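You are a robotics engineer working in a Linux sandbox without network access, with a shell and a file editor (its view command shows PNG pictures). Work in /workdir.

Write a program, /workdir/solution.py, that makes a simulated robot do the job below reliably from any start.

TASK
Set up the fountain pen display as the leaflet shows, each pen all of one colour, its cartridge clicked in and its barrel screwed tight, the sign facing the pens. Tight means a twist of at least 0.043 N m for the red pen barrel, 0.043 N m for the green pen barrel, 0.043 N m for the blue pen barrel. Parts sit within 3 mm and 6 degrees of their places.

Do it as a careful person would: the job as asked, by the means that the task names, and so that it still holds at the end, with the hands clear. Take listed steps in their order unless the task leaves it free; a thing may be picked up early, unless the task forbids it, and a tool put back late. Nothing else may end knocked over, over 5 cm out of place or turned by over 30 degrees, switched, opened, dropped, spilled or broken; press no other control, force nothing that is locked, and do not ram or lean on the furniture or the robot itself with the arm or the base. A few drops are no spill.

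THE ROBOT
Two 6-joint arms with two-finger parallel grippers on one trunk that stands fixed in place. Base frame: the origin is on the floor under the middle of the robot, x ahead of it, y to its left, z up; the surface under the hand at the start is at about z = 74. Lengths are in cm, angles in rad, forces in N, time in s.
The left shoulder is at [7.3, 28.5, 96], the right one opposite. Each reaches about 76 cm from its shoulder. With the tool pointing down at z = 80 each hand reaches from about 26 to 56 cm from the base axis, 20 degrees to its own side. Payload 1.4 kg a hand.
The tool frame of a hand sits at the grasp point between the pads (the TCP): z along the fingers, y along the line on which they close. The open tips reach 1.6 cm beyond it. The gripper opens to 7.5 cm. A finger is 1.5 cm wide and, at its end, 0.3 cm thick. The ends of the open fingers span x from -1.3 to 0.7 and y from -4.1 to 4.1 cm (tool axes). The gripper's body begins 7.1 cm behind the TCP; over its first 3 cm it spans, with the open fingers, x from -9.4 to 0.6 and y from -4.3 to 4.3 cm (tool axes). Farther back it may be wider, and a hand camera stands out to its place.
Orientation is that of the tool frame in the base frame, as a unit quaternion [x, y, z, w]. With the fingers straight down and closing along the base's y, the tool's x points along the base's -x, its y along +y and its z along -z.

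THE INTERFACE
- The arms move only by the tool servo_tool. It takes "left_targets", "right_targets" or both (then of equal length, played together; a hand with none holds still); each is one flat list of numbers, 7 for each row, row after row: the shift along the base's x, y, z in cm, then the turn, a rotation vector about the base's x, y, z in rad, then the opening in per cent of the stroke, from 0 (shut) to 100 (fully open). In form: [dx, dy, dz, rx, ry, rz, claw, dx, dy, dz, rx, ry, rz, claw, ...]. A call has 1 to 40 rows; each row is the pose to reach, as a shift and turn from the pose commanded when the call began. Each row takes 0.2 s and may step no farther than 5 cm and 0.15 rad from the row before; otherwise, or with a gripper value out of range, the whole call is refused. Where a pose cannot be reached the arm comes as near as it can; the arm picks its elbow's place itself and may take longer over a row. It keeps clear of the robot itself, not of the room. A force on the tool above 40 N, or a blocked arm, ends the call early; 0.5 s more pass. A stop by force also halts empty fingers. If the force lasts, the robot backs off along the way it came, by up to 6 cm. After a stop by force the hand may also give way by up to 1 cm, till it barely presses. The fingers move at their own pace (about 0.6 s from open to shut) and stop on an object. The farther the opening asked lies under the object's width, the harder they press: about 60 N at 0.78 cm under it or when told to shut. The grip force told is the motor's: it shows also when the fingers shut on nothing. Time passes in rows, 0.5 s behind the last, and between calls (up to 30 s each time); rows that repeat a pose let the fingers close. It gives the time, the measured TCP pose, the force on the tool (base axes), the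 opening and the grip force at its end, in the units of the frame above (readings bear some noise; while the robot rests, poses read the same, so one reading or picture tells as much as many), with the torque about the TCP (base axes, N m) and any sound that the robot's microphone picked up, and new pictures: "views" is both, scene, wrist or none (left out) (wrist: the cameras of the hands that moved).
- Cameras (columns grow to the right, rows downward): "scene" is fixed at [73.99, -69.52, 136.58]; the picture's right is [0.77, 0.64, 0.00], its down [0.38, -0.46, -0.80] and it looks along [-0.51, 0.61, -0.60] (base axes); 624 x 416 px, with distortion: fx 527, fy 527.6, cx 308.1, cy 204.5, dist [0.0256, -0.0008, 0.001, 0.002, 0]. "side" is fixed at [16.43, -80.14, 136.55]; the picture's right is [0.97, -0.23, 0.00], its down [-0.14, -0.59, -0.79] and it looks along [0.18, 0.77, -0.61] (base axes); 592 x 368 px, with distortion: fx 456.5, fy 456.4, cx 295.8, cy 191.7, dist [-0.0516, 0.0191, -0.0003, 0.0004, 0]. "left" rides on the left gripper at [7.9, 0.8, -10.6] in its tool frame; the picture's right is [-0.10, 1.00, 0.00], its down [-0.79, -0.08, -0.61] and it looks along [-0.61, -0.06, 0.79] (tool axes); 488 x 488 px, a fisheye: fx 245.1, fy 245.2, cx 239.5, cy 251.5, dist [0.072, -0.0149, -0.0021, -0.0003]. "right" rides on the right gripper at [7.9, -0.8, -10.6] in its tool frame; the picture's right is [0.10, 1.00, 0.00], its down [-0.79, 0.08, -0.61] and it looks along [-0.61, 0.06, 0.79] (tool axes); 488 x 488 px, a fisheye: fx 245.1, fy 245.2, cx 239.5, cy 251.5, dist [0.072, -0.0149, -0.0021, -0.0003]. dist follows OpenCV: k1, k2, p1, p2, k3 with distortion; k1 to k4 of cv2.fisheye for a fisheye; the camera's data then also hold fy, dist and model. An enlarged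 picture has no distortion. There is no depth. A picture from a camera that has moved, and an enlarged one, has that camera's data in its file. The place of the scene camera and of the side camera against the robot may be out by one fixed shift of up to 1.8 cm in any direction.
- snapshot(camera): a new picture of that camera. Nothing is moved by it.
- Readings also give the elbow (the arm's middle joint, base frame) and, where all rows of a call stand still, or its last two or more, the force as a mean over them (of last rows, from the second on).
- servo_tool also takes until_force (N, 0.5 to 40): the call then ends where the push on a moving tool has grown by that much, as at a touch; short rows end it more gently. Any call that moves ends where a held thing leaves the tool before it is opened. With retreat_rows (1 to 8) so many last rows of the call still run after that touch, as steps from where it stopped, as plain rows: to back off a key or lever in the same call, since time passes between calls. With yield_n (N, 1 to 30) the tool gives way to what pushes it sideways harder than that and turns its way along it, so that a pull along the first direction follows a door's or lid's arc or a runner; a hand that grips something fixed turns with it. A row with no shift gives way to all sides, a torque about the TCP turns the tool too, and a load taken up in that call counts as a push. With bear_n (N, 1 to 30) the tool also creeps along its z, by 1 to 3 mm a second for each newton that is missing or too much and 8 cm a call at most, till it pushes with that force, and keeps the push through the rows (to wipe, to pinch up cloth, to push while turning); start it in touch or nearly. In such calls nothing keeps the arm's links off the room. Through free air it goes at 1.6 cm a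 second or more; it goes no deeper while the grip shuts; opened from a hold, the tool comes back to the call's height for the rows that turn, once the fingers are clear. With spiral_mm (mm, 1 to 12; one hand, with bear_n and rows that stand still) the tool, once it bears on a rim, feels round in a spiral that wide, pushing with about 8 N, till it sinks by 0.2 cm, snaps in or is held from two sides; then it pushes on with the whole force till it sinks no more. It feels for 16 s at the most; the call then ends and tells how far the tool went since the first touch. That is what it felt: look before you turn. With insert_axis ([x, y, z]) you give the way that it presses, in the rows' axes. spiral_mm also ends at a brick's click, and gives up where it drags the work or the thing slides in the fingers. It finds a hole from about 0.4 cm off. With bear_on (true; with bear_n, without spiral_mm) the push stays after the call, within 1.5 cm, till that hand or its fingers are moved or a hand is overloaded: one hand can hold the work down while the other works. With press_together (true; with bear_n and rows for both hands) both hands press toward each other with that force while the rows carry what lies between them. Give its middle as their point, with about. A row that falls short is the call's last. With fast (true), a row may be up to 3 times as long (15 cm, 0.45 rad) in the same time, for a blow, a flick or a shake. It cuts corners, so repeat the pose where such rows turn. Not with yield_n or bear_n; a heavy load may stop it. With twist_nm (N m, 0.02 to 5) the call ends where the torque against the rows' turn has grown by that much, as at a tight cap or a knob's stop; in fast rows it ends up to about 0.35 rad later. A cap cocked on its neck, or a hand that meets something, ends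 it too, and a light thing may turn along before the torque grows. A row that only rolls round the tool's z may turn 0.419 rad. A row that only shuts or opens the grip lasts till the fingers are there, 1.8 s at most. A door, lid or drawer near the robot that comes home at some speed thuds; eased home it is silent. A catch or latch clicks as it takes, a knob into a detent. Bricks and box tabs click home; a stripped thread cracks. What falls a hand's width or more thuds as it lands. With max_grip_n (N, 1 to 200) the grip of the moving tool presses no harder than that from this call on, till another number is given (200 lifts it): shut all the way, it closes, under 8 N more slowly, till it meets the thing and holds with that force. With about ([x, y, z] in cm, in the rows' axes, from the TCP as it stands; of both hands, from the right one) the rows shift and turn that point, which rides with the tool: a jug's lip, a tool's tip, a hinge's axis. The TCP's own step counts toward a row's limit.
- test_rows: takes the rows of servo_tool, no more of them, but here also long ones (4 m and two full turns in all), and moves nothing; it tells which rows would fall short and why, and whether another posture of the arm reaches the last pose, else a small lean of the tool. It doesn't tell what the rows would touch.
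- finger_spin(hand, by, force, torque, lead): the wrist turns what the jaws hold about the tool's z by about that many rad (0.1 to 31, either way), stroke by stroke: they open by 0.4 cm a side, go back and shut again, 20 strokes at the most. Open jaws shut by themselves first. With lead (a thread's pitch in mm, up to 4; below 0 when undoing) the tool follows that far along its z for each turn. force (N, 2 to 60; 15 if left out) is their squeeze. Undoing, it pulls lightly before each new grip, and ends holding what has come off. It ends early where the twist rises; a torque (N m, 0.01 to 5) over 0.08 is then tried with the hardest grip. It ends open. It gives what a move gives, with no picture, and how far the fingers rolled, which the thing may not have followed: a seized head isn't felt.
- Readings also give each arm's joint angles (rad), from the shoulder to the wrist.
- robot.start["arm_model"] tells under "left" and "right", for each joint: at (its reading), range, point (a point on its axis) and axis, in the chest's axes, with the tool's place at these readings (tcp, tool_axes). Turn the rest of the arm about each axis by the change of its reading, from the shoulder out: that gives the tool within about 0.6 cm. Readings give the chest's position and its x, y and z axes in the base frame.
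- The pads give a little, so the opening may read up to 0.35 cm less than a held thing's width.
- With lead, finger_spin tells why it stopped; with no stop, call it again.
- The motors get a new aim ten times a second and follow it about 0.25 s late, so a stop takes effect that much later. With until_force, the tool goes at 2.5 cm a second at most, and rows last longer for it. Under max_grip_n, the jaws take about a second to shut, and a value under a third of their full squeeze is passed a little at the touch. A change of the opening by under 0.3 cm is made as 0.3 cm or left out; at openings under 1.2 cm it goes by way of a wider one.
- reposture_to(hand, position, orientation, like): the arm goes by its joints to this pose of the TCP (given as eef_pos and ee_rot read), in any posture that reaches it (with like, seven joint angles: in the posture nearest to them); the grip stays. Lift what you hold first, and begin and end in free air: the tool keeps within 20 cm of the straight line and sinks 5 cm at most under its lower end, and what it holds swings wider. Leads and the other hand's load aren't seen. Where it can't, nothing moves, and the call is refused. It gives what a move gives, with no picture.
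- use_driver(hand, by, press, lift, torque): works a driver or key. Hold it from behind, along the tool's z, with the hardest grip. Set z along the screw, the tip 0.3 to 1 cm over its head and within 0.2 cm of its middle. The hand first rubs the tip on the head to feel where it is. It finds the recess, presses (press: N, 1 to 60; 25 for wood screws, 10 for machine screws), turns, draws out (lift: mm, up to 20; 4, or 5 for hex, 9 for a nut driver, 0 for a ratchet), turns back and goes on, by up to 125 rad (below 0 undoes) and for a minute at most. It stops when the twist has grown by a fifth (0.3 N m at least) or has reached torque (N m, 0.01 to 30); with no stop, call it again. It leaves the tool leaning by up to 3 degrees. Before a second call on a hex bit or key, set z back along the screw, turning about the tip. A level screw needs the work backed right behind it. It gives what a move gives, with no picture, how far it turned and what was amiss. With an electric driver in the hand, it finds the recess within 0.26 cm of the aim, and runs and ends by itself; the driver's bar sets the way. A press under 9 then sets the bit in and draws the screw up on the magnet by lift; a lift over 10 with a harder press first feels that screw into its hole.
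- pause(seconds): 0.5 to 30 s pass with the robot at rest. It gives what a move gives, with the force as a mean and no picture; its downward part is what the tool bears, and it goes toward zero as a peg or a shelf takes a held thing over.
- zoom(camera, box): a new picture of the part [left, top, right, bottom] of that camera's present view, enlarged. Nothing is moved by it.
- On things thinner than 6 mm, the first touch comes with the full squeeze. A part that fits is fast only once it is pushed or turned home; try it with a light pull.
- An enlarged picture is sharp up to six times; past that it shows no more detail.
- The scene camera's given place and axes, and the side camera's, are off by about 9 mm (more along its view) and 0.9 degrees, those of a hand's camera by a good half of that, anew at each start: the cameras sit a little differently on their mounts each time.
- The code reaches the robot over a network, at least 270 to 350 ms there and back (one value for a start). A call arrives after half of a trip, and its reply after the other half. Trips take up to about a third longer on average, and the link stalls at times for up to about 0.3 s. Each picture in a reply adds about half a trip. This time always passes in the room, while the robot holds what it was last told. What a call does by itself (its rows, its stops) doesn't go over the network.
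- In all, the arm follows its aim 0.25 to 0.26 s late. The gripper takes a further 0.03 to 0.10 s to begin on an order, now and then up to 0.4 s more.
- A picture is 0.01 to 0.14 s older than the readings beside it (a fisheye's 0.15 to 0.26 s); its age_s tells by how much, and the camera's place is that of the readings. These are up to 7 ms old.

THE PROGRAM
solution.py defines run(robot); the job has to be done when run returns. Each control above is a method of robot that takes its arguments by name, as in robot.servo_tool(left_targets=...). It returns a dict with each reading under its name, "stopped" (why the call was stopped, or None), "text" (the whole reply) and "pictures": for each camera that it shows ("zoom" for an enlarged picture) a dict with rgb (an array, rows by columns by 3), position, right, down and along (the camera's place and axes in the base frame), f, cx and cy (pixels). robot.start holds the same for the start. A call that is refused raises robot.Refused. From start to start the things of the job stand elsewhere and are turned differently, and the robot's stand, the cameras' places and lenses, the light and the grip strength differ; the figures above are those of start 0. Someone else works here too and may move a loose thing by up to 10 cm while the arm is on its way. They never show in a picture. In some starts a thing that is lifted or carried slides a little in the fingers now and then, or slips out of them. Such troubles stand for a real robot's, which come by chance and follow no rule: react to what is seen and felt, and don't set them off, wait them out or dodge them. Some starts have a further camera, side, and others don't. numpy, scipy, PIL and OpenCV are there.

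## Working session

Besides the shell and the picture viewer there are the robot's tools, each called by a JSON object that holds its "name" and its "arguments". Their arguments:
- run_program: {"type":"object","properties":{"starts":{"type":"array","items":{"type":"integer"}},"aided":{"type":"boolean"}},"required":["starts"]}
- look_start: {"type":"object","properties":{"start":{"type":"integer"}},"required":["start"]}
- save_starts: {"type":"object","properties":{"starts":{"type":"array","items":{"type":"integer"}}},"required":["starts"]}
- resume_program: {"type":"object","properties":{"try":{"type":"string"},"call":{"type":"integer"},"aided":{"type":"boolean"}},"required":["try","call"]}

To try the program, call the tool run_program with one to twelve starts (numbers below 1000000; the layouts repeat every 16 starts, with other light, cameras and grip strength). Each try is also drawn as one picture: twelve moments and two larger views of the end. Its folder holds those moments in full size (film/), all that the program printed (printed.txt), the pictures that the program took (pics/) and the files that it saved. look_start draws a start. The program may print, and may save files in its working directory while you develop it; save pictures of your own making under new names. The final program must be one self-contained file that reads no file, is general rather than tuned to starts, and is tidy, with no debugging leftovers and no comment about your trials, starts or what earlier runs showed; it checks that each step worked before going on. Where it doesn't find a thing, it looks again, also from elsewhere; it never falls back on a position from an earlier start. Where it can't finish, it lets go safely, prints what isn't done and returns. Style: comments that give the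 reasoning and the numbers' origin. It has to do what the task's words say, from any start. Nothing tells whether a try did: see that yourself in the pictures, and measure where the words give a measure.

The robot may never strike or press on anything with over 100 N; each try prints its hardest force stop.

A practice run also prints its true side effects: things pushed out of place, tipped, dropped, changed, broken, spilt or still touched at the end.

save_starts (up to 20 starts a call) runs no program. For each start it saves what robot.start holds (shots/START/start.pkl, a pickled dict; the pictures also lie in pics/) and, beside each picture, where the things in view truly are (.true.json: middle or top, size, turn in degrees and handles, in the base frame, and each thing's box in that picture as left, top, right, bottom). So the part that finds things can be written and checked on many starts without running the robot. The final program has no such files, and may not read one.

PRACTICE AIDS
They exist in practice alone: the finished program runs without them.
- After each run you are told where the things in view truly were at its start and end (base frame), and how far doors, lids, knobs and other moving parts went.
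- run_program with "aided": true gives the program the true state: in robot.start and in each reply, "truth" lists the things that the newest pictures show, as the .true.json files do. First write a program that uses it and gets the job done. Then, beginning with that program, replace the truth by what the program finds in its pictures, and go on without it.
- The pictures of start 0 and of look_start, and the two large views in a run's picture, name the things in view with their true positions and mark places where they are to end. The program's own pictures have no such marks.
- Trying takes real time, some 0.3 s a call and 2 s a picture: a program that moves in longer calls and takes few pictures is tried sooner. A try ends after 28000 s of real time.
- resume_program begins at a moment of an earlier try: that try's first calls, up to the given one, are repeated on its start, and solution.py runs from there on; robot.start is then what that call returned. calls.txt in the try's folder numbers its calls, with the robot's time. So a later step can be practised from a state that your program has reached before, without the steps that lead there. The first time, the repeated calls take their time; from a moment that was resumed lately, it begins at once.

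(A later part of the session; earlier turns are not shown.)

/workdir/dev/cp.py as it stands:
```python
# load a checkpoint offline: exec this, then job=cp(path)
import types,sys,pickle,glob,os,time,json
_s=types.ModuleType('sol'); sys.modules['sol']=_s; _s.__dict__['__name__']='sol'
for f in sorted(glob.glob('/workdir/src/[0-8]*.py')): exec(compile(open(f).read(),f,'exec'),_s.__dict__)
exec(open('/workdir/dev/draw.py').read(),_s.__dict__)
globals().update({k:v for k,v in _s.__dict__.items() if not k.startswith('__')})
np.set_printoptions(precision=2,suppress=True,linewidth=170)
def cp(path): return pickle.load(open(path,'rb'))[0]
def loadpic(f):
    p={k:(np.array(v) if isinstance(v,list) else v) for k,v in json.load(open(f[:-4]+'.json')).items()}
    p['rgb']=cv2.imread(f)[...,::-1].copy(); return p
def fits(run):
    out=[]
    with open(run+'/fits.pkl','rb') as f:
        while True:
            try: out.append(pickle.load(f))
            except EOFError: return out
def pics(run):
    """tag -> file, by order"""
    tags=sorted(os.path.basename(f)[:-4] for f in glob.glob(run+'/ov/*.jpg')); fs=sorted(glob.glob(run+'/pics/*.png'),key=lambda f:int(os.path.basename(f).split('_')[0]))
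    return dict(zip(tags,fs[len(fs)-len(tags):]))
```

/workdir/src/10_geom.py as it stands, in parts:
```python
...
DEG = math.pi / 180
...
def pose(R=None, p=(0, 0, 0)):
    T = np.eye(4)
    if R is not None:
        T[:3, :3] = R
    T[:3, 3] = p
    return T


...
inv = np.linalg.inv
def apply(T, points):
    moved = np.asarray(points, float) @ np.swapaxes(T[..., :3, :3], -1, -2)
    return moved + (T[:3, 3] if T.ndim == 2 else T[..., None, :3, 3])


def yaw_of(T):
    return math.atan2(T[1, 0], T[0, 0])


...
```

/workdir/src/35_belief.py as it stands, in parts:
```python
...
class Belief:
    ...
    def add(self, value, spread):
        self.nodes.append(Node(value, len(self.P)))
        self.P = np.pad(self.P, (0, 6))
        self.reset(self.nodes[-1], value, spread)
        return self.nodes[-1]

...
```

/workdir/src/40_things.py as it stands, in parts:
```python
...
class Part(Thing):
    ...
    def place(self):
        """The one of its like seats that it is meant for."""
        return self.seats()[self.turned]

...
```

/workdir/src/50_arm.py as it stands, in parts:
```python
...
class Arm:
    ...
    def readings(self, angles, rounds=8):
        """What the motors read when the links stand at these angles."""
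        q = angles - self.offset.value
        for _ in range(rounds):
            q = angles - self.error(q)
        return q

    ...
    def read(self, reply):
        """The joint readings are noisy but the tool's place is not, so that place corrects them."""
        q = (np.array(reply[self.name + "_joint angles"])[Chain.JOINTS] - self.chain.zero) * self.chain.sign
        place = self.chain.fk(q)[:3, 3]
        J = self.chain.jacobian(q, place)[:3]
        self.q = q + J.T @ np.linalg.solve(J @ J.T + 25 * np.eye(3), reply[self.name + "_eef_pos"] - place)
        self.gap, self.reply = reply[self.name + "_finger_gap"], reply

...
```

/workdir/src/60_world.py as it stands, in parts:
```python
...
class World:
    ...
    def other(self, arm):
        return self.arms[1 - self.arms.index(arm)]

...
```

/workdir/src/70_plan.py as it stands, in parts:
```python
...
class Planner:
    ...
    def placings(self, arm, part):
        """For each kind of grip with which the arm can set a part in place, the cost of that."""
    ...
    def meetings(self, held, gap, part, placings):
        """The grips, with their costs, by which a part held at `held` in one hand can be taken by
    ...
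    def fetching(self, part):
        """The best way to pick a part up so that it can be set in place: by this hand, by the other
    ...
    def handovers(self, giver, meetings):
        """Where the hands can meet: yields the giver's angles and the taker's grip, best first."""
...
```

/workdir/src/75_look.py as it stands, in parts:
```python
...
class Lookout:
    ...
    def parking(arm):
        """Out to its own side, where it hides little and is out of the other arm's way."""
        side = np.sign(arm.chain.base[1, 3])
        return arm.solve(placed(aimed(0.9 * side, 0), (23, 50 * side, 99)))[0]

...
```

```bash
cd /workdir; cat dev/hooks.py; cat dev/F dev/L dev/V; ls runs/*/cp_9.pkl | wc -l; ls runs/*/cp_8.pkl
```

```text
# ======================= development hooks (not in the final program) =======================
import os, pickle, sys, time, traceback
np.set_printoptions(precision=2, suppress=True, linewidth=200)
exec(open('/workdir/dev/draw.py').read())
class DEV: calls=0; t=0.0; depth=0; n=0; job=None; f=None; view=None; items=[]; notes=[]; pics=0; robot=None
def log(*a):
    if DEV.f is None: DEV.f=open('log.txt','w'); os.makedirs('ov',exist_ok=True)
    print('%4d %4.0f'%(DEV.calls,DEV.t),' '*DEV.depth,*a,file=DEV.f,flush=True)
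def nm(x):
    if hasattr(x,'name'): return x.name
    if isinstance(x,Grip):
        return 'grip(tilt %.0f w %.2f span %.2f c %.1f)'%(math.degrees(math.atan2(-x.T[2,0],-x.T[2,2])),x.width,x.span,x.cost)
    if isinstance(x,(list,tuple)): return '['+','.join(nm(y) for y in x)+']'
    if isinstance(x,float): return '%.2f'%x
    if isinstance(x,np.ndarray): return str(x) if x.size<8 else 'arr'
    return '' if callable(x) else str(x)
class Spy:
    def __init__(s,r): s.__dict__['r']=r
    def __getattr__(s,k):
        f=getattr(s.r,k)
        if k in('start','Refused'): return f
        def call(**kw):
            DEV.calls+=1; r=f(**kw); DEV.t=r.get('time_s',DEV.t)
            if k in('zoom','snapshot'): DEV.pics+=1
            odd=[l for l in r['text'].split('\n') if any(w in l.lower() for w in('sound','click','thud','crack','short','heard','left the'))]
            if k=='test_rows' and odd: log('TEST',r['text'][:600])
            elif r.get('stopped') or odd: log('!!',k,r.get('stopped'),' / '.join(odd)[:300])
            return r
        return call
    def __reduce__(s): return (int,())
def traced(cls,*names):
    for n in names:
        def mk(f,n):
            def g(self,*a,**k):
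                log('>',n,*[nm(x) for x in a]); DEV.depth+=1
                try: return f(self,*a,**k)
                finally: DEV.depth-=1
            return g
        if hasattr(cls,n): setattr(cls,n,mk(getattr(cls,n),n))
def flush_view():
    if DEV.view is not None:
        v,name=DEV.view
        cv2.imwrite('ov/%s.jpg'%name,draw(v,DEV.items,1.0,0.6,name+'\n'+'\n'.join(DEV.notes))[...,::-1])
    DEV.view,DEV.items,DEV.notes=None,[],[]
_pic=World.picture
def picture(self,eye,*a,**k):
    flush_view(); v=_pic(self,eye,*a,**k); v.tag='%04d_%s'%(DEV.calls,eye.name); DEV.view=(v,v.tag); return v
World.picture=picture
def note(view,th,fit,col,what):
    if DEV.view and DEV.view[0] is view and fit.seen:
        DEV.items.append((th.outline,fit.T,col)); DEV.notes.append('%s %s %.2f/%d'%(what,th.name,fit.agree,fit.seen))
_fit,_learn,_search,_obs=World.fit,World.learn,World.search,World.observe
def fit(self,eye,view,th,*a,**k):
    f=_fit(self,eye,view,th,*a,**k); f.view=view; DEV.last=f; return f
def search(self,eye,view,th,least,*a):
    f=_search(self,eye,view,th,least,*a)
    if f is None: log('  search',eye.name,th.name,'none')
    else: f.view=view
    return f
def learn(self,eye,th,f):
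    if len(f.rows)==1: log('  %s roll %.1f'%(eye.name,f.rest[0]*0.02/DEG)); return _learn(self,eye,th,f)
    rd,nd=lambda: inv(eye.camera())@th.pose(),eye.camera_nodes()+th.nodes()
    su=self.belief.surprise(rd,nd,f); T0=rd(); _learn(self,eye,th,f); T1=rd(); d=gap_between(T0,T1)
    view=getattr(f,'view',DEV.last.view if hasattr(DEV,'last') else None); f.view=view
    note(f.view,th,Fit(T1,agree=f.agree,seen=f.seen),(0,255,255),'')
    log('  %s sees %s %.2f/%d su %.1f d %s r %s'%(eye.name,th.name,f.agree,f.seen,su,10*(T1-T0)[:3,3].round(2),(d[3:]/DEG).round(1)))
    with open('fits.pkl','ab') as o: pickle.dump((getattr(f.view,'tag',None),th.name,T1,f.agree,eye.camera(),th.parent and th.parent.name),o)
def observe(self,eye,view,th,*a,**k):
    r=_obs(self,eye,view,th,*a,**k)
    if r is False: note(view,th,DEV.last,(255,0,0),'NO'); log('  %s MISSES %s %.2f/%d'%(eye.name,th.name,DEV.last.agree,DEV.last.seen))
    return r
World.fit,World.learn,World.search,World.observe=fit,learn,search,observe
_cf=Arm.can_follow
def can_follow(self,path):
    r=_cf(self,path)
    if not r: log('PATH',self.chain.low,self.chain.high,*[self.readings(q)+self.sag for q in path[::4]])
    return r
Arm.can_follow=can_follow
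_follow,_grip=Arm.follow,Arm.grip
def follow(self,path,*a,**k):
    _follow(self,path,*a,**k); T=self.pose()
    log('  %s %d rows at %s miss mm %s q %s'%(self.name,len(path),T[:3,3].round(1),(10*(T-self.chain.fk(path[-1]))[:3,3]).round(1),np.round(1e3*(self.angles()-path[-1])).astype(int)))
def grip(self,*a,**k):
    _grip(self,*a,**k); log('  %s grip %s -> gap %.2f force %.1f'%(self.name,a,self.gap,self.reply[self.name+'_grasp_force']))
Arm.follow,Arm.grip=follow,grip
for cls in (Lookout,Hands,globals().get('Job')):
    if cls: traced(cls,*[n for n,f in vars(cls).items() if callable(f) and n[0]!='_' and n not in
        ('look','nearest_arms','park','travel','furnish','set_out','insist_on','spot','way','stages','parked','try_to','work','vote','seen_anyhow','check_hold','sight') and not isinstance(f,staticmethod)])
for _n in('stir','scrub'):
    def _mk(f,n):
        def g(*a): log('>',n); return f(*a)
        return staticmethod(g)
    setattr(Hands,_n,_mk(getattr(Hands,_n),_n))
def after(cls,n,f):
    g=getattr(cls,n)
    def h(self,*a,**k):
        try: r=g(self,*a,**k)
        except Exception: f(self,'exc',*a); raise
        f(self,r,*a); return r
    setattr(cls,n,h)
after(Hands,'probe',lambda s,r,arm,rod: log('height %.2f'%(rod.offset()[2]-rod.entry),rod.offset()))
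after(Job,'try_to',lambda s,r,*a: r is not None and log('TROUBLE',r))
after(Arm,'take_stock',lambda s,r: log('STOCK',s.name))
_put=World.put
def put(self,th,par,T,sp):
    if sys._getframe(1).f_code.co_name=='inspect' and sp[2,2]<0.01:
        o=th.offset(); log('OFF',th.name,'aside %.2f height %.2f + %.2f lean %.1f'%(norm(o[:2]),o[2],th.base.offset()[2] if isinstance(th.base,Nib) else 0,lean_of(inv(th.place())@th.pose())/DEG))
    _put(self,th,par,T,sp)
World.put=put
def insp(s,r,arm,th,*a):
    if isinstance(r,str):
        o=th.offset(); log('OFF BAD',th.name,'aside %.2f height %.2f + %.2f lean %.1f'%(norm(o[:2]),o[2],th.base.offset()[2] if isinstance(th.base,Nib) else 0,lean_of(inv(th.place())@th.pose())/DEG))
    if isinstance(th,Barrel) and a: log('TW %.2f'%th.turns_made)
after(Job,'inspect',insp)
def report(job):
    w=job.world
    for th in w.known():
        T=th.pose(); log('  =',th.name,apply(T,(0,0,getattr(th,'length',0)/2)).round(2),'yaw %.1f'%(yaw_of(T)/DEG if not(isinstance(th,Rod) and th.lies()) else math.atan2(-T[1,2],-T[0,2])/DEG-90),'lean %.1f'%(lean_of(T)/DEG),th.parent and th.parent.name)
    for a in w.arms: log('  =',a.name,'offsets',a.offset.value/DEG,'sd',np.sqrt(np.diag(w.belief.P)[a.offset.at])/DEG,'foot',a.foot.value*(1,1,1,1e3,1e3,1e3),'cap %.3f'%(0.13*np.exp(a.cap.value[2])),'sd %.2f'%w.belief.P[a.cap.at,a.cap.at][2,2]**.5)
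def save(job,name):
    for e in job.world.arms+job.world.fixed: e.lens._blurred={}
    for a in job.world.arms: a.reply={k:v for k,v in a.reply.items() if k!='pictures'}
    pickle.dump((job,DEV.calls),open('cp_%s.pkl'%name,'wb')); log('CHECKPOINT',name,DEV.calls)
def load(path,robot):
    job,DEV.calls=pickle.load(open(path,'rb')); job.world.robot=robot
    for a in job.world.arms: a.robot=robot
    return job
class _M: pass
_m=_M(); _m.__dict__=globals(); sys.modules['sol']=_m
for _c in list(globals().values()):
    if isinstance(_c,type) and _c.__module__==Thing.__module__ and _c is not Thing: _c.__module__='sol'
Thing.__module__='sol'
_run=run
def run(robot):
    t0=time.process_time()
    try: main(Spy(robot))
    except Exception as e:
        log(traceback.format_exc()); print('EXC',repr(e)[:200])
    flush_view()
    if DEV.job: report(DEV.job)
    print('calls',DEV.calls,'pics',DEV.pics,'t %.0f'%DEV.t,'cpu %.0f'%(time.process_time()-t0))
#!/bin/bash
# dev/F RUN from to : log lines by number
sed -n "$2,$3p" $(ls -d /workdir/runs/$1* | tail -1)/log.txt | grep -v '  = \|sees \(stand\|nib holder\|barrel holder\) [01]\.[89]' | sed 's/  */ /g;s/\[ /[/g;s/ \]/]/g;s/\. / /g;s/\.\]/]/g;s/ su [0-9.]* d / d /;s/ q \[.*//' | cut -c1-140
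#!/bin/bash
# dev/L [run] [from-pattern]: the log of a run, short
d=$(ls -d /workdir/runs/${1:-}* | tail -1); echo $d
if [ -n "$2" ]; then sed -n "/$2/,\$p" $d/log.txt; else cat $d/log.txt; fi | grep -v '  = \|^  File\|^    .*[~^]\{3\}\|^    try: return' | sed 's/  */ /g;s/\[ /[/g;s/ \]/]/g;s/\. / /g;s/\.\]/]/g' | cut -c1-170
#!/bin/bash
# dev/V RUN cols scale n1 n2 ... : overlays by call number
d=$(ls -d /workdir/runs/$1* | tail -1); c=$2; s=$3; shift 3; fs=""
for n in "$@"; do fs="$fs $(ls $d/ov/$(printf %04d $n)_*)"; done
python /workdir/dev/mont.py /workdir/dev/a.png $c x$s $fs
22
runs/026_start0/cp_8.pkl
runs/026_start10/cp_8.pkl
runs/026_start8/cp_8.pkl
runs/026_start9/cp_8.pkl
runs/029_start33/cp_8.pkl
runs/029_start34/cp_8.pkl
runs/029_start35/cp_8.pkl
runs/029_start38/cp_8.pkl
runs/029_start41/cp_8.pkl
runs/029_start44/cp_8.pkl
runs/029_start47/cp_8.pkl
runs/030_start100/cp_8.pkl
runs/030_start101/cp_8.pkl
runs/030_start102/cp_8.pkl
runs/030_start103/cp_8.pkl
runs/030_start104/cp_8.pkl
runs/030_start105/cp_8.pkl
runs/030_start106/cp_8.pkl
runs/030_start107/cp_8.pkl
runs/030_start109/cp_8.pkl
runs/030_start111/cp_8.pkl
runs/030_start96/cp_8.pkl
runs/030_start98/cp_8.pkl
```

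```bash
cd /workdir; for r in runs/030_start*; do echo "== $r"; grep -nE "hand_over|> pick|lay_down" $r/log.txt | grep -i sign | cut -c1-150; done
```

```text
== runs/030_start100
1853: 786 1504     > pick left sign grip(tilt 30 w 0.40 span 0.40 c 0.2) 1.90
1899: 806 1547     > hand_over left sign
1909: 810 1552     > hand_over left sign
1974: 840 1611     > hand_over left sign
1983: 842 1619     > hand_over left sign
1991: 843 1619     > hand_over left sign
1999: 844 1619     > hand_over left sign
== runs/030_start101
1509: 653 1398     > pick left sign grip(tilt 38 w 0.40 span 0.40 c 0.7) 1.90
1532: 663 1422     > hand_over left sign
== runs/030_start102
1579: 718 1463     > pick left sign grip(tilt 68 w 0.40 span 0.65 c 4.5) 2.15
1600: 727 1489     > hand_over left sign
1610: 731 1495     > hand_over left sign
1620: 735 1500     > hand_over left sign
1693: 764 1556     > hand_over left sign
1702: 766 1564     > hand_over left sign
1710: 767 1564     > hand_over left sign
1718: 768 1564     > hand_over left sign
== runs/030_start103
1939: 958 1876     > pick left sign grip(tilt 38 w 0.40 span 1.06 c 4.6) 2.56
1967: 970 1902     > hand_over left sign
== runs/030_start104
1598: 684 1405     > pick left sign grip(tilt 38 w 0.40 span 0.40 c 0.7) 1.90
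1624: 694 1427     > hand_over left sign
1650: 709 1452     > hand_over left sign
== runs/030_start105
1480: 632 1347     > pick left sign grip(tilt 20 w 0.40 span 0.65 c 1.5) 2.15
== runs/030_start106
1675: 695 1476     > pick left sign grip(tilt 10 w 0.40 span 0.40 c 0.0) 1.90
1772: 739 1547     > pick right sign grip(tilt 30 w 0.40 span 0.40 c 1.0) 1.90
== runs/030_start107
1548: 687 1428     > pick left sign grip(tilt 38 w 0.40 span 0.65 c 2.8) 2.15
== runs/030_start109
1670: 772 1592     > pick left sign grip(tilt -0 w 0.40 span 0.40 c 1.0) 1.90
1689: 781 1618     > hand_over left sign
== runs/030_start111
1832: 792 1569     > pick left sign grip(tilt 20 w 0.40 span 0.65 c 2.4) 2.15
== runs/030_start96
1561: 700 1438     > pick left sign grip(tilt 30 w 0.40 span 0.40 c 0.2) 1.90
== runs/030_start98
1682: 813 1589     > pick left sign grip(tilt 30 w 0.40 span 0.40 c 0.2) 1.90
```

```bash
cd /workdir; cat > dev/t4.py <<'EOF'
exec(open('/workdir/dev/cp.py').read())
def nm(g):
    k=g.kind; T=k[0].T; tilt=math.degrees(math.atan2(-T[2,0],-T[2,2])); return 'x%.1f/t%.0f/k%d'%(apply(T,(0,0,1.6))[0],tilt,k[1])
for f in sorted(glob.glob('/workdir/runs/0[23][09]*/cp_8.pkl'),key=lambda f:int(f.split('start')[1].split('/')[0])%16):
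    job=cp(f); w=job.world; pl=job.planner; s=w.sign; n=int(f.split('start')[1].split('/')[0])
    for a in w.arms: a.q=a.readings(job.parking(a)); a.held=None
    if s.parent is not w.nib_holder: print(n,'sign not in holder'); continue
    t=time.time(); plan=pl.fetching(s); t=time.time()-t
    print('==',n,'L',n%16,'sign',s.pose()[:2,3].round(0),'%.0f'%(yaw_of(s.pose())/DEG),'seat',s.place()[:2,3].round(0),'%.0f'%(yaw_of(s.place())/DEG),'plan',plan and (plan[0].name,nm(plan[2])),'%.1fs'%t)
    PL={a:pl.placings(a,s) for a in w.arms}
    print('   placings',[(a.name,len(PL[a]),round(float(min(PL[a].values(),default=-1)),1)) for a in w.arms])
    node0,par=s.node.value,s.parent
    for A in w.arms:
        s.parent=par; s.node.value=node0
        picks=pl.picks(A,s); seen=set(); out=[]
        for c,g,o in picks:
            if g.kind in seen: continue
            seen.add(g.kind)
            if g.kind in PL[A]: out.append('%s %.1f D%.1f'%(nm(g),c,PL[A][g.kind]))
            else:
                s.parent=A; s.node.value=inv(g.T); A.held=s; A.gap=0.32
                m=pl.meetings(s.node.value,0.32,s,PL[w.other(A)])
                h=list(itertools.islice(pl.handovers(A,m),200)); A.held=None
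                out.append('%s %.1f m%d h%d'%(nm(g),c,len(m),len(h)))
            if len(out)==5: break
        print('  ',A.name,len({g.kind for _,g,_ in picks}),' | '.join(out),flush=True)
EOF
timeout 570 python dev/t4.py
```

```text
== 96 L 0 sign [43. 26.] -101 seat [39. -8.] 69 plan ('left', 'x0.4/t30/k1') 0.3s
   placings [('left', 25, 0.2), ('right', 36, 0.2)]
   left 76 x0.2/t10/k0 0.0 m0 h0 | x0.2/t10/k1 0.0 m0 h0 | x0.3/t20/k0 0.0 m0 h0 | x0.3/t20/k1 0.0 D0.5 | x0.1/t-0/k0 0.2 m0 h0
   right 17 x-2.7/t52/k1 1.4 m0 h0 | x-5.2/t45/k1 1.6 m0 h0 | x0.2/t59/k1 1.6 m0 h0 | x0.3/t52/k1 1.8 m0 h0 | x-2.8/t59/k1 1.8 m0 h0
== 33 L 1 sign [57. 21.] -86 seat [54. -4.] -170 plan ('left', 'x0.2/t59/k0') 0.4s
   placings [('left', 17, 0.7), ('right', 26, 0.2)]
   left 71 x0.3/t20/k0 1.5 m0 h0 | x0.1/t-0/k1 1.7 m0 h0 | x0.4/t30/k0 1.7 m2 h48 | x-2.8/t10/k0 1.8 m1 h26 | x-2.7/t20/k0 1.8 m2 h48
   right 0 
== 98 L 2 sign [53. 40.] -84 seat [56.  8.] 96 plan ('left', 'x0.3/t38/k1') 0.3s
   placings [('left', 24, 0.4), ('right', 0, -1.0)]
   left 77 x3.4/t30/k1 0.5 m0 h0 | x0.3/t20/k1 0.5 m0 h0 | x0.4/t30/k1 0.7 D0.9 | x3.3/t38/k1 0.7 m0 h0 | x3.3/t20/k1 0.7 m0 h0
   right 0 
34 sign not in holder
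== 35 L 3 sign [37. 25.] -60 seat [50. -1.] -90 plan ('left', 'x0.4/t30/k0') 0.3s
   placings [('left', 19, 0.3), ('right', 29, 0.3)]
   left 61 x0.2/t10/k0 0.0 m0 h0 | x0.3/t20/k0 0.0 m0 h0 | x0.1/t-0/k0 0.2 m0 h0 | x0.4/t30/k0 0.2 D0.3 | x-2.8/t10/k0 0.3 m1 h1
   right 16 x-2.8/t59/k1 4.7 D1.8 | x0.2/t59/k1 4.9 D1.6 | x-2.7/t45/k1 4.9 D1.0 | x-2.7/t52/k1 5.0 D1.4 | x0.3/t52/k1 5.1 D1.1
== 100 L 4 sign [45. 28.] -93 seat [51. -6.] 103 plan ('left', 'x0.4/t30/k1') 0.3s
   placings [('left', 14, 1.1), ('right', 31, 0.8)]
   left 79 x0.2/t10/k0 0.0 m0 h0 | x0.2/t10/k1 0.0 m0 h0 | x0.3/t20/k0 0.0 m0 h0 | x0.3/t20/k1 0.0 m0 h0 | x0.1/t-0/k0 0.2 m0 h0
   right 11 x-5.3/t59/k1 2.4 m0 h0 | x-2.8/t59/k1 3.4 m0 h0 | x-5.2/t52/k1 3.7 m0 h0 | x-2.7/t52/k1 4.3 m0 h0 | x-5.2/t45/k1 4.8 m0 h0
== 101 L 5 sign [49. 30.] -85 seat [55.  2.] -99 plan ('left', 'x3.2/t59/k0') 0.3s
   placings [('left', 2, 3.2), ('right', 13, 1.3)]
   left 75 x0.2/t10/k0 0.0 m0 h0 | x0.2/t10/k1 0.0 m0 h0 | x0.3/t20/k0 0.0 m0 h0 | x0.3/t20/k1 0.0 m0 h0 | x0.1/t-0/k0 0.2 m0 h0
   right 0 
== 102 L 6 sign [64. 21.] -72 seat [51. -9.] 102 plan ('left', 'x-5.2/t68/k0') 0.3s
   placings [('left', 12, 1.0), ('right', 43, 0.3)]
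   left 44 x-2.7/t38/k0 3.2 m0 h0 | x0.3/t38/k0 3.2 m0 h0 | x0.3/t45/k0 3.2 m0 h0 | x0.2/t59/k0 3.3 m0 h0 | x-2.6/t30/k0 3.4 m0 h0
   right 0 
== 38 L 6 sign [65. 22.] -72 seat [52. -8.] 101 plan ('left', 'x-5.3/t78/k0') 0.3s
   placings [('left', 11, 1.0), ('right', 36, 0.3)]
   left 43 x-2.7/t38/k0 3.2 m0 h0 | x0.3/t45/k0 3.2 m0 h0 | x0.3/t38/k0 3.3 m0 h0 | x0.2/t59/k0 3.4 m0 h0 | x-2.7/t45/k0 3.5 m0 h0
   right 0 
== 103 L 7 sign [65. 22.] -83 seat [60. -2.] -172 plan ('left', 'x-2.7/t45/k0') 0.2s
   placings [('left', 12, 1.1), ('right', 18, 0.7)]
   left 37 x0.4/t30/k0 4.9 m2 h72 | x0.3/t38/k0 5.0 m3 h105 | x-2.6/t30/k0 5.0 m5 h157 | x-2.7/t20/k0 5.2 m2 h70 | x-2.7/t38/k0 5.2 m7 h189
   right 0 
== 104 L 8 sign [49. 31.] -61 seat [59.  2.] -95 plan ('left', 'x-2.7/t38/k0') 0.3s
   placings [('left', 0, -1.0), ('right', 5, 1.9)]
   left 63 x0.2/t10/k0 0.0 m0 h0 | x0.3/t20/k0 0.0 m0 h0 | x0.4/t30/k0 0.2 m2 h100 | x-2.8/t10/k0 0.3 m1 h35 | x-2.7/t20/k0 0.3 m2 h84
   right 0 
== 41 L 9 sign [54. 25.] -91 seat [43. -3.] -27 plan ('left', 'x0.3/t20/k0') 0.3s
   placings [('left', 30, 0.2), ('right', 45, 0.2)]
   left 79 x0.2/t10/k0 1.5 D1.8 | x0.2/t10/k1 1.5 m0 h0 | x0.3/t20/k0 1.5 D0.2 | x0.3/t20/k1 1.5 m0 h0 | x0.1/t-0/k0 1.7 m0 h0
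   right 5 x-5.2/t68/k1 4.6 m24 h200 | x-5.3/t59/k1 5.4 m22 h200 | x-2.8/t59/k1 6.3 m15 h200 | x-5.2/t52/k1 6.4 m18 h200 | x-5.3/t78/k1 6.9 m26 h200
== 105 L 9 sign [54. 24.] -91 seat [44. -3.] -27 plan ('left', 'x0.3/t20/k0') 0.3s
   placings [('left', 29, 0.2), ('right', 44, 0.2)]
   left 80 x0.2/t10/k0 1.5 m0 h0 | x0.2/t10/k1 1.5 m0 h0 | x0.3/t20/k0 1.5 D0.2 | x0.3/t20/k1 1.5 m0 h0 | x0.1/t-0/k0 1.7 m0 h0
   right 5 x-5.2/t68/k1 4.8 m24 h200 | x-5.3/t59/k1 5.7 m22 h200 | x-2.8/t59/k1 6.6 m15 h200 | x-5.2/t52/k1 6.6 m18 h200 | x-5.3/t78/k1 6.9 m26 h200
== 106 L 10 sign [48. 39.] -66 seat [46.  9.] 92 plan ('left', 'x0.2/t10/k1') 0.2s
   placings [('left', 47, 0.0), ('right', 14, 1.0)]
   left 75 x0.2/t10/k0 0.0 m0 h0 | x0.2/t10/k1 0.0 D0.2 | x0.3/t20/k0 0.0 m0 h0 | x0.1/t-0/k0 0.2 D1.7 | x0.1/t-0/k1 0.2 D0.4
   right 0 
== 107 L 11 sign [55. 17.] -90 seat [48. -6.] -105 plan ('left', 'x-5.2/t38/k0') 0.3s
   placings [('left', 13, 1.3), ('right', 32, 0.1)]
   left 72 x0.3/t45/k0 1.2 m5 h67 | x0.3/t38/k0 1.3 m3 h35 | x3.3/t45/k0 1.3 D3.8 | x0.3/t52/k0 1.4 m7 h97 | x3.3/t52/k0 1.4 D5.8
   right 12 x-5.2/t68/k1 3.0 D4.1 | x-5.3/t59/k1 3.9 D2.4 | x-2.8/t59/k1 4.2 D1.8 | x-5.2/t52/k1 4.4 D2.0 | x-2.7/t52/k1 4.5 D1.4
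== 44 L 12 sign [48. 17.] -106 seat [51. -4.] -83 plan ('left', 'x0.4/t30/k0') 0.3s
   placings [('left', 11, 0.9), ('right', 31, 0.2)]
   left 69 x0.2/t10/k0 0.0 m0 h0 | x0.2/t10/k1 0.0 m0 h0 | x0.3/t20/k0 0.0 m0 h0 | x0.3/t20/k1 0.1 m0 h0 | x0.1/t-0/k0 0.2 m0 h0
   right 7 x5.7/t59/k1 2.4 m0 h0 | x-5.1/t30/k1 3.6 D1.0 | x5.8/t52/k1 4.1 m0 h0 | x-5.2/t38/k1 5.6 D1.3 | x-5.2/t20/k1 5.6 D0.9
== 109 L 13 sign [45. 23.] -69 seat [54. -6.] 92 plan ('left', 'x5.3/t-15/k0') 0.5s
   placings [('left', 9, 1.6), ('right', 22, 0.6)]
   left 56 x0.2/t10/k0 0.0 m0 h0 | x0.3/t20/k0 0.0 m0 h0 | x0.1/t-0/k0 0.2 m0 h0 | x0.4/t30/k0 0.2 m0 h0 | x-2.8/t10/k0 0.3 m0 h0
   right 13 x-2.8/t59/k1 4.8 m0 h0 | x-5.3/t59/k1 5.0 m0 h0 | x-2.7/t45/k1 5.2 m0 h0 | x-5.2/t52/k1 5.2 m0 h0 | x-2.7/t52/k1 5.3 m0 h0
== 111 L 15 sign [52. 22.] -87 seat [ 44. -12.] 174 plan ('left', 'x-5.2/t20/k1') 0.5s
   placings [('left', 21, 0.4), ('right', 36, 0.1)]
   left 74 x0.4/t30/k0 0.2 m2 h34 | x0.3/t20/k0 0.3 m0 h0 | x-2.7/t20/k0 0.4 m2 h14 | x0.3/t38/k0 0.4 m3 h46 | x-2.6/t30/k0 0.4 m5 h51
   right 8 x-5.2/t68/k1 4.5 D3.0 | x-5.3/t59/k1 5.0 D2.4 | x-2.8/t59/k1 5.2 D1.8 | x-5.2/t52/k1 5.9 D2.0 | x-2.7/t52/k1 5.9 D1.4
== 47 L 15 sign [53. 21.] -87 seat [ 45. -12.] 173 plan ('left', 'x-2.7/t45/k0') 0.4s
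   placings [('left', 20, 0.4), ('right', 36, 0.2)]
   left 74 x0.4/t30/k0 0.2 m2 h14 | x0.3/t20/k0 0.4 m0 h0 | x0.3/t38/k0 0.4 m3 h33 | x-2.6/t30/k0 0.4 m5 h22 | x-2.7/t20/k0 0.5 m2 h4
   right 8 x-5.2/t68/k1 4.5 D3.0 | x-5.3/t59/k1 5.0 D2.4 | x-2.8/t59/k1 5.2 D1.8 | x-5.2/t52/k1 5.9 D2.0 | x-2.7/t52/k1 6.0 D1.4
```

```bash
cd /workdir; dev/F 030_start100 1845 1975
```

```text
 786 1504 side sees red nib unit 0.90/20 d [-0.2 0 -0.1] r [0.1 0.1 -0.6]
 786 1504 side sees red barrel 0.98/63 d [0 -0.1 -0.1] r [-0.2 -0.1 0]
 786 1504 OFF red barrel aside 0.01 height -0.30 + -0.00 lean 0.1
 786 1504 TW 3.22
 786 1504 CHECKPOINT 9 786
 786 1504 > persist sign
 786 1504 > install sign
 786 1504 > fetch sign
 786 1504 > pick left sign grip(tilt 30 w 0.40 span 0.40 c 0.2) 1.90
 786 1504 > reach_for left sign grip(tilt 30 w 0.40 span 0.40 c 0.2) 1.90
 787 1512 right 22 rows at [23.3 -50.1 99.2] miss mm [2.8 -0.6 1.8]
 788 1517 left 18 rows at [45.4 27.6 89.9] miss mm [-1.6 2.9 -0.6]
 789 1517 left sees sign 0.93/138 d [-0 0.1 0.1] r [0.5 -0.1 -0.2]
 789 1517 > close_in left [0 0 1.6] 0.25
 790 1520 left 8 rows at [45.6 27.3 86.6] miss mm [1.2 0.1 1.6]
 791 1520 left sees sign 0.87/139 d [0.1 0.1 0] r [-0.2 0.1 -0.1]
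 792 1522 left 6 rows at [45.5 27.3 83.9] miss mm [-0.2 0.3 1]
 792 1522 > shut_on left sign grip(tilt 30 w 0.40 span 0.40 c 0.2)
 793 1525 left grip (0, 50) -> gap 0.30 force 55.9
 794 1528 left 11 rows at [45.2 27.5 88.3] miss mm [-3.4 1.6 -6.5]
 795 1528 left sees sign 0.82/104 d [-0.4 0.8 1.1] r [0.6 0.3 -0]
 795 1528 > set_in left sign
 796 1536 left 28 rows at [51 -5.4 88.1] miss mm [2 1.1 6.8]
 797 1536 left MISSES stand 0.37/80
 797 1536 left MISSES barrel holder 0.36/180
 797 1536 left sees sign 0.83/104 d [-0.4 0 -0.2] r [-0 -0.1 -0.1]
 798 1536 left MISSES barrel holder 0.60/180
 798 1536 left sees sign 0.84/103 d [-0.2 0 -0] r [0 0 -0]
 799 1536 scene sees stand 1.00/107 d [10.9 -4.1 4.5] r [0 0 -1.2]
 799 1536 scene sees sign 0.71/48 d [-2.5 4.7 -0.9] r [8.4 3.1 0]
 800 1536 side sees nib holder 1.00/95 d [-0 -0 -0] r [0 -0 0]
 800 1536 side sees barrel holder 1.00/31 d [-0 -0 -0] r [-0 -0 0]
 800 1536 side sees stand 1.00/159 d [-0.1 -0.1 0.1] r [0 0 -0]
 800 1536 side MISSES sign 0.43/188
 800 1536 > slide_in left sign
 800 1536 > close_in left [0 0 1.5] 0.12
 801 1542 left 9 rows at [49 -7 86.2] miss mm [-0.1 -3.4 4.3]
 802 1542 left MISSES stand 0.55/145
 802 1542 left sees sign 0.86/117 d [-7.9 7.4 7.7] r [-4.7 17.5 -3.4]
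 802 1542 TROUBLE the stand is not where it was
 802 1542 > recover sign 1
 802 1542 > free_hands sign
 802 1542 > back_off left
 805 1547 left 10 rows at [49 -6.7 90.3] miss mm [-0.1 1.2 -6.2]
 805 1547 > follow_stand
 806 1547 scene sees stand 1.00/223 d [-0.1 -0 0] r [-0 -0 -0]
 806 1547 > install sign
 806 1547 > fetch sign
 806 1547 > hand_over left sign
 806 1547 TROUBLE no hand gets a good hold of the sign
 806 1547 > recover sign 2
 806 1547 > free_hands sign
 806 1547 > back_off left
 809 1552 left 11 rows at [49 -6.5 95.1] miss mm [0.3 2.2 -2.3]
 809 1552 > follow_stand
 810 1552 scene sees stand 1.00/233 d [-0 -0 0] r [-0 -0 -0]
 810 1552 > install sign
 810 1552 > fetch sign
 810 1552 > hand_over left sign
 810 1552 TROUBLE no hand gets a good hold of the sign
 810 1552 > recover sign 3
 810 1552 > free_hands sign
 810 1552 > back_off left
 813 1557 left 11 rows at [47.1 -4.7 98.2] miss mm [-0.2 0.8 -12.1]
 813 1557 > follow_stand
 814 1557 scene sees stand 1.00/241 d [-0 -0 0] r [-0 -0 -0]
 814 1557 > calibrate left
 814 1557 > go_and_see left [53.64 -1.84 76]
 815 1560 left 7 rows at [50.2 7 98.6] miss mm [1.8 1 -3.3]
 816 1560 > recognise left <sol.View object at 0x7f47646953b0> stand
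 816 1560 left sees stand 1.00/184 d [1.4 2.8 2.1] r [-0.3 0 -0.1]
 817 1560 left sees barrel holder 1.00/94 d [0.2 0.4 0.1] r [-0.2 -0 0]
 817 1560 > go_and_see left [41.69 27.9 75.9]
 818 1565 left 12 rows at [31.9 25.6 97.9] miss mm [0.7 -0.6 4.6]
 819 1565 > recognise left <sol.View object at 0x7f4764617a70> nib holder
 819 1565 left sees nib holder 1.00/214 d [1.6 -0.3 -1.7] r [-0 0.1 0.1]
 820 1565 > go_and_see left [41.68 27.89 75.9]
 821 1571 left 14 rows at [41.9 25.8 93.6] miss mm [-2.7 -0.1 3.1]
 822 1571 > recognise left <sol.View object at 0x7f4764695950> nib holder
 822 1571 left sees stand 1.00/61 d [0 -0.4 0.9] r [0 -0.1 0]
 823 1571 > go_and_see left [53.64 -1.85 76]
 824 1577 left 13 rows at [27.3 2.4 92.9] miss mm [-0.9 0.9 -1.2]
 825 1577 > recognise left <sol.View object at 0x7f47646953b0> stand
 826 1577 > calibrate right
 826 1577 > go_and_see right [53.64 -1.85 76]
 827 1583 left 21 rows at [23.1 50.3 98.6] miss mm [0.9 2.5 -3.6]
 828 1589 right 23 rows at [48.8 -3.2 93.3] miss mm [-0.9 -1.4 2.7]
 829 1589 > recognise right <sol.View object at 0x7f47646953b0> stand
 829 1589 right sees stand 1.00/204 d [-0.3 0.8 1.3] r [-0.2 0.1 -0]
 829 1589 right sees nib holder 1.00/169 d [-0.2 0.7 -0.2] r [-0 0.1 0]
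 830 1589 right sees nib holder 1.00/59 d [-0 -0 -0] r [-0 -0 0]
 830 1589 > go_and_see right [45.27 -26.2 75]
 831 1594 right 13 rows at [39.4 -17.3 96.3] miss mm [-1.1 -0.5 -4.3]
 832 1594 > recognise right <sol.View object at 0x7f4764695950> barrel holder
 832 1594 right sees stand 1.00/163 d [0.1 0 0.3] r [-0 0 -0]
 833 1594 > go_and_see right [45.26 -26.19 75]
 834 1599 right 8 rows at [43.4 -35.1 94.7] miss mm [-0.4 -0.4 3.9]
 835 1599 > recognise right <sol.View object at 0x7f47646fb430> barrel holder
 835 1599 right sees barrel holder 1.00/119 d [-1.5 -0.9 -0.4] r [-0.2 0.1 -0]
 836 1599 right sees barrel holder 1.00/140 d [0.4 0.4 -0] r [0.1 -0 -0]
 836 1599 > go_and_see right [53.64 -1.85 76]
 838 1611 right 34 rows at [52.4 -17.4 95.2] miss mm [0.6 -0.8 -2.5]
 839 1611 > recognise right <sol.View object at 0x7f47646953b0> stand
 839 1611 right sees stand 1.00/179 d [0.6 1.2 1.2] r [0.1 -0 0]
 840 1611 right MISSES nib holder 0.73/61
 840 1611 > install sign
 840 1611 > fetch sign
 840 1611 > hand_over left sign
 841 1619 right 18 rows at [23.3 -50 99.1] miss mm [3 -0.3 0.7]
```

```bash
cd /workdir; grep -n "barrel holder" runs/030_start104/log.txt | sed 's/  */ /g' | cut -c1-110 | awk 'NR<=12 || NR%6==0' | head -60; ls runs/030_start104 runs/030_start104/film; head -c 1500 runs/030_start104/printed.txt
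```

```text
2: 0 0 > find [stand,barrel holder,nib holder,leaflet]
6: 5 8 search scene barrel holder none
7: 6 8 search scene barrel holder none
10: 10 8 side sees barrel holder 0.96/309 su 0.8 d [ 0. -10.2 -8.6] r [-0.2 -0.1 0. ]
17: 13 8 scene sees barrel holder 0.90/204 su 0.8 d [ 0.6 0.2 -0. ] r [-0. 0. -0.]
24: 15 21 left sees barrel holder 1.00/70 su 1.0 d [ 0.1 -0.1 0.2] r [-0. 0. 0.]
25: 16 21 left sees barrel holder 0.93/17 su 0.8 d [0. 0. 0.1] r [-0. 0. 0.]
44: 24 39 left sees barrel holder 0.87/198 su 1.7 d [ 0. -0.8 0. ] r [0.1 0.1 0. ]
58: 31 57 > recognise right <sol.View object at 0x7f440d1e7bb0> barrel holder
59: 31 57 right sees barrel holder 0.89/210 su 1.1 d [ 1.7 -3.5 -2.3] r [-0.2 0.4 -0.1]
61: 32 57 right sees barrel holder 0.85/210 su 1.1 d [0.9 0.4 1.2] r [-0. 0.1 0.1]
64: 34 66 > recognise right <sol.View object at 0x7f440d1e4690> barrel holder
92: 44 78 = green cartridge [ 37.18 -19.19 76.89] yaw -106.1 lean 0.0 barrel holder
122: 57 114 left sees barrel holder 1.00/74 su 1.3 d [ 0.1 -0.2 0.1] r [-0. 0. -0.]
289: 132 248 scene sees barrel holder 0.98/69 su 2.8 d [ 0.4 0. -0.1] r [-0. 0. -0.]
327: 144 261 scene sees barrel holder 0.97/44 su 1.2 d [ 0. -0. -0.] r [-0. -0. -0.]
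388: 168 290 scene sees barrel holder 0.96/33 su 0.7 d [ 0. -0. 0.] r [-0. -0. 0.]
543: 237 420 side sees barrel holder 1.00/29 su 1.0 d [-0. -0. -0.] r [-0. -0. 0.]
786: 330 548 scene MISSES barrel holder 0.45/53
843: 350 576 right sees barrel holder 0.88/100 su 3.3 d [-2.5 0. 2.5] r [-0.2 -0.6 -0. ]
975: 404 654 right sees barrel holder 0.91/52 su 0.8 d [-0.2 0. 0. ] r [-0. -0. -0.]
1030: 422 683 scene sees barrel holder 1.00/54 su 1.2 d [ 0. 0.1 -0. ] r [-0. -0. 0.]
1151: 492 897 scene sees barrel holder 0.97/51 su 0.8 d [ 0. 0. -0.] r [-0. -0. 0.]
1195: 507 928 side sees barrel holder 0.99/190 su 1.2 d [ 0.1 -0. -0. ] r [-0. -0. -0.]
1245: 519 942 side sees barrel holder 0.97/161 su 0.7 d [ 0. -0. -0.] r [ 0. 0. -0.]
1302: 537 971 side sees barrel holder 0.98/96 su 0.7 d [ 0. 0. -0.] r [ 0. -0. 0.]
1410: 599 1174 scene sees barrel holder 1.00/76 su 0.4 d [-0. -0. -0.] r [-0. 0. -0.]
1502: 625 1211 scene sees barrel holder 1.00/16 su 0.5 d [ 0. -0. 0.] r [ 0. -0. 0.]
1627: 696 1431 left sees barrel holder 0.97/45 su 0.9 d [ 0.1 -0.1 0.1] r [0. 0. 0.]
1710: 738 1519 scene MISSES barrel holder 0.30/64
1795: 775 1574 side MISSES barrel holder 0.16/95
1827: 789 1595 side MISSES barrel holder 0.18/25
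1865: 802 1604 scene MISSES barrel holder 0.30/60
runs/030_start104:
calls.txt
cp_0.pkl
cp_1.pkl
cp_10.pkl
cp_11.pkl
cp_2.pkl
cp_3.pkl
cp_4.pkl
cp_5.pkl
cp_6.pkl
cp_7.pkl
cp_8.pkl
cp_9.pkl
film
film.png
fits.pkl
log.txt
ov
pics
printed.txt
solution.py

runs/030_start104/film:
00_0s.png
01_46s.png
02_95s.png
03_151s.png
04_248s.png
05_398s.png
06_548s.png
07_721s.png
08_898s.png
09_1117s.png
10_1377s.png
11_1616s.png
Trouble: the right arm cannot reach along its way.
The display is set up.
calls 803 pics 368 t 1616 cpu 72
```

```bash
cd /workdir; sed -n 1595,1715p runs/030_start104/log.txt | grep -v '  = ' | sed 's/  */ /g;s/\[ /[/g;s/ \]/]/g;s/\. / /g;s/\.\]/]/g;s/ su [0-9.]* d / d /;s/ q \[.*//' | cut -c1-120
```

```text
 684 1405 > persist sign
 684 1405 > install sign
 684 1405 > fetch sign
 684 1405 > pick left sign grip(tilt 38 w 0.40 span 0.40 c 0.7) 1.90
 684 1405 > reach_for left sign grip(tilt 38 w 0.40 span 0.40 c 0.7) 1.90
 685 1413 left 26 rows at [48.4 34.9 90.1] miss mm [3.9 2.3 2]
 686 1413 left MISSES stand 0.75/152
 686 1413 left sees barrel holder 0.90/219 d [-0.5 -1.2 -0.3] r [-0.1 0 0]
 686 1413 left sees nib holder 0.97/214 d [-1.6 1.6 0.3] r [-0.1 0.1 -0]
 686 1413 left sees sign 0.96/138 d [-0.4 -0.1 0] r [-0.3 -0.1 -0.1]
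 686 1413 > close_in left [0 0 1.6] 0.25
 687 1416 left 8 rows at [48 34.6 86.9] miss mm [-0.2 -1 5.2]
 688 1416 left sees stand 0.93/150 d [-0 1 0] r [0.1 -0.1 0]
 688 1416 left sees nib holder 0.98/186 d [-0.2 -0.5 0.5] r [-0.1 -0.1 0]
 688 1416 left sees barrel holder 0.93/199 d [-0.1 -0 -0.1] r [0 -0 -0]
 688 1416 left sees sign 0.99/138 d [0 -0 0.1] r [0 0 0.1]
 689 1419 left 7 rows at [48.1 34.7 86.5] miss mm [0.5 0.9 0.8]
 690 1419 left sees stand 0.94/148 d [0.3 0.6 0] r [0.1 -0 0]
 690 1419 left sees nib holder 0.99/180 d [-0 -0 0.2] r [-0 -0 0]
 690 1419 left sees barrel holder 0.90/199 d [-0 0 0] r [0 -0 -0]
 690 1419 left sees sign 0.94/138 d [0.1 0 0] r [0 -0 0]
 691 1422 left 6 rows at [48 34.7 83.8] miss mm [-0.3 0.4 0.2]
 691 1422 > shut_on left sign grip(tilt 38 w 0.40 span 0.40 c 0.7)
 692 1424 left grip (0, 50) -> gap 0.30 force 56.4
 693 1427 left 11 rows at [47.8 34.6 88.1] miss mm [-3 -1.3 -8]
 694 1427 left sees stand 0.95/152 d [-1 0.7 0.2] r [-0.1 -0.1 -0]
 694 1427 left sees nib holder 1.00/139 d [-0.1 -0.5 0.3] r [-0 -0.1 0]
 694 1427 left sees barrel holder 0.97/145 d [-0.1 -0.1 -0.1] r [0 0 -0]
 694 1427 left sees sign 0.84/44 d [2.8 10 14.5] r [-0.5 -10.8 -1.5]
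 694 1427 > hand_over left sign
 695 1431 left 11 rows at [38.2 9.7 88.2] miss mm [1.7 -3 1.9]
 696 1431 left sees stand 1.00/75 d [-2.3 -1.8 1.7] r [-0.4 0.1 -0.1]
 696 1431 left sees barrel holder 0.97/45 d [0.1 -0.1 0.1] r [0 0 0]
 696 1431 left sees sign 0.90/86 d [-2.9 -16.5 -8.4] r [0.3 12.1 1.6]
 698 1438 right 28 rows at [38.1 -4.3 85.3] miss mm [11.1 -3.7 9.7]
 699 1438 left sees stand 1.00/53 d [-0 0 -0] r [-0 -0 0]
 699 1438 left sees barrel holder 1.00/41 d [0.1 -0.1 0.1] r [0 0 0]
 699 1438 left sees sign 0.92/88 d [-0.1 -0.6 0.2] r [0.1 0.8 -0]
 700 1438 right MISSES nib holder 0.59/127
 700 1438 right sees sign 0.90/157 d [1.4 3.1 5.6] r [-0.3 1.4 -0]
 700 1438 > close_in right [-0.07 -1.6 0.07] 0.15
 701 1442 right 10 rows at [36.4 0.4 83.4] miss mm [-7.2 1.4 -7.6]
 702 1442 right MISSES nib holder 0.40/146
 702 1442 right sees sign 0.87/95 d [0.6 -4.8 9.5] r [-0.2 6.4 -0.6]
 702 1442 TROUBLE the right arm cannot reach along its way
 702 1442 > recover sign 1
 702 1442 > free_hands sign
 702 1442 > back_off right
 705 1448 right 11 rows at [36.2 -4.2 83.8] miss mm [-1 3.9 0.6]
 705 1448 > back_off left
 708 1452 left 10 rows at [37.9 9.9 92.9] miss mm [-2.5 1.3 -4.5]
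 708 1452 > follow_stand
 709 1452 scene sees stand 1.00/225 d [-0 -0 0] r [0 0 -0]
 709 1452 > install sign
 709 1452 > fetch sign
 709 1452 > hand_over left sign
 711 1465 right 41 rows at [22.4 -49.7 98.9] miss mm [-6.2 3.4 -0.8]
 712 1471 left 24 rows at [44 10.1 87.9] miss mm [-0.1 0.7 -1.2]
 713 1471 left sees stand 0.97/95 d [-0.6 -0.1 -0.3] r [-0.1 0 0]
 713 1471 left MISSES barrel holder 0.29/168
 713 1471 left sees sign 0.92/90 d [0.9 -1 5.1] r [0.4 -3 0.7]
 715 1480 right 24 rows at [37.2 -1.7 91.2] miss mm [1.3 -0.4 -1.8]
 716 1480 left sees stand 0.97/96 d [-0 0 -0.2] r [0 0 0]
 716 1480 left MISSES barrel holder 0.29/169
 716 1480 left sees sign 0.92/92 d [0 -0.4 2] r [-0 -1 0.1]
 717 1480 right sees stand 1.00/63 d [-2 0.3 0.6] r [0.2 0.2 -0]
 717 1480 right sees nib holder 0.97/166 d [-0.3 -0.7 0.4] r [0 -0 -0.1]
 717 1480 right sees sign 0.85/109 d [-0.6 1.2 3.7] r [0.1 1.4 -0.2]
 717 1480 > close_in right [-1.09 -0.97 0.65] 0.15
 718 1483 right 8 rows at [39.6 0.7 89.6] miss mm [-1.4 -2.1 -2.3]
 719 1483 right sees stand 1.00/60 d [2 -0.5 -1] r [-0.1 -0.2 -0]
 719 1483 right sees nib holder 0.95/208 d [-0.2 -0.3 0] r [0 -0 -0.1]
 719 1483 right sees sign 0.90/96 d [0.1 0.2 0.9] r [-0 0.3 -0.1]
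 719 1483 > close_in right [-2.18 -1.96 1.29] 0.12
 720 1487 right 10 rows at [41.6 2.5 88.8] miss mm [0.3 0.7 -0.1]
 721 1487 right sees stand 1.00/65 d [-0.5 -0.1 -0.1] r [0.1 0 -0]
 721 1487 right sees nib holder 0.95/210 d [0 -0.2 0] r [0 -0 -0]
 721 1487 right sees sign 0.90/94 d [0.2 0.2 0.6] r [-0 0.2 -0.1]
 721 1487 > shut_on right sign grip(tilt 59 w 0.40 span 0.40 c 1.8)
 722 1489 right grip (0, 50) -> gap 0.30 force 55.3
 722 1489 > let_go left 1.00
 723 1490 left grip (1.3,) -> gap 1.30 force 0.0
 724 1494 left 11 rows at [42.8 14.4 89.8] miss mm [3.1 -0.7 4]
 725 1494 right sees stand 1.00/65 d [-0.1 0.1 0.1] r [0 0 0]
 725 1494 right sees nib holder 0.96/248 d [0 -0 -0.1] r [0 -0 -0]
 725 1494 right sees sign 0.95/87 d [0.1 -0.6 0.6] r [-0.1 1 -0.4]
 725 1494 > set_in right sign
 726 1503 left 24 rows at [22.7 49.7 99.2] miss mm [-2.6 -2.6 2.4]
 727 1511 right 33 rows at [58.6 -2 87.5] miss mm [2.2 0.6 2]
 728 1511 right MISSES stand 0.59/77
 728 1511 right sees nib holder 0.94/90 d [1.3 4.6 2] r [0.2 0.3 0.2]
 728 1511 right sees sign 0.92/87 d [0.2 -0.1 0.3] r [-0.2 -0.3 0.1]
 729 1511 right MISSES nib holder 0.69/89
 729 1511 right sees stand 0.81/131 d [0.3 0.3 0.5] r [-0 -0.1 -0]
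 729 1511 right sees sign 0.95/86 d [-0.1 -0 0.1] r [0 0.1 -0]
 730 1511 scene MISSES barrel holder 0.27/67
 730 1511 scene sees stand 1.00/194 d [-0 -0 -0] r [-0 0 -0]
 730 1511 scene sees sign 0.92/154 d [-0.1 -3.5 2.2] r [0.1 -1.1 0.1]
 731 1511 side sees stand 1.00/156 d [-0 -0 -0] r [0 0 -0]
 731 1511 side sees sign 0.88/155 d [0.1 -0.4 -0.1] r [0 -0.3 0]
 731 1511 > slide_in right sign
 731 1511 > close_in right [0 0 1.5] 0.12
 732 1515 right 7 rows at [57.6 -1.9 85.7] miss mm [-1 0.1 1.9]
 733 1515 right MISSES nib holder 0.65/68
 733 1515 right sees stand 0.97/109 d [-0.6 1.2 1] r [0.1 0.1 0]
 733 1515 right sees sign 0.96/85 d [-0 -0 -0] r [0 0 -0]
 734 1515 scene MISSES barrel holder 0.30/66
 734 1515 scene sees stand 0.99/174 d [-0 -0 -0] r [-0 0 -0]
 734 1515 scene sees sign 0.93/147 d [-0.2 -0.3 0] r [0 -0.1 0]
 735 1515 side sees stand 0.97/164 d [-0 -0 -0] r [0 0 -0]
 735 1515 side sees sign 0.78/156 d [0.1 -0.5 -0.2] r [0 -0.1 0]
 736 1519 right 7 rows at [57.6 -1.9 85.3] miss mm [-0.7 -0 -2.3]
 737 1519 right MISSES nib holder 0.54/61
 737 1519 right sees stand 0.98/107 d [-0.1 0.4 -0] r [0 -0 -0]
 737 1519 right sees sign 0.98/84 d [-0 -0 -0] r [0 0 -0]
 738 1519 scene MISSES barrel holder 0.30/64
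 738 1519 scene sees stand 0.97/172 d [-0 -0 0] r [-0 0 -0]
 738 1519 scene sees sign 0.97/147 d [-0.2 -0.2 -0] r [-0 -0 0]
 739 1519 side sees stand 0.95/155 d [-0 -0 -0] r [0 0 -0]
 739 1519 side sees sign 0.85/155 d [0.2 -0.3 -0.1] r [-0 -0.1 0]
 740 1523 right 7 rows at [57.8 -1.9 85.8] miss mm [1.1 0.4 3.5]
```

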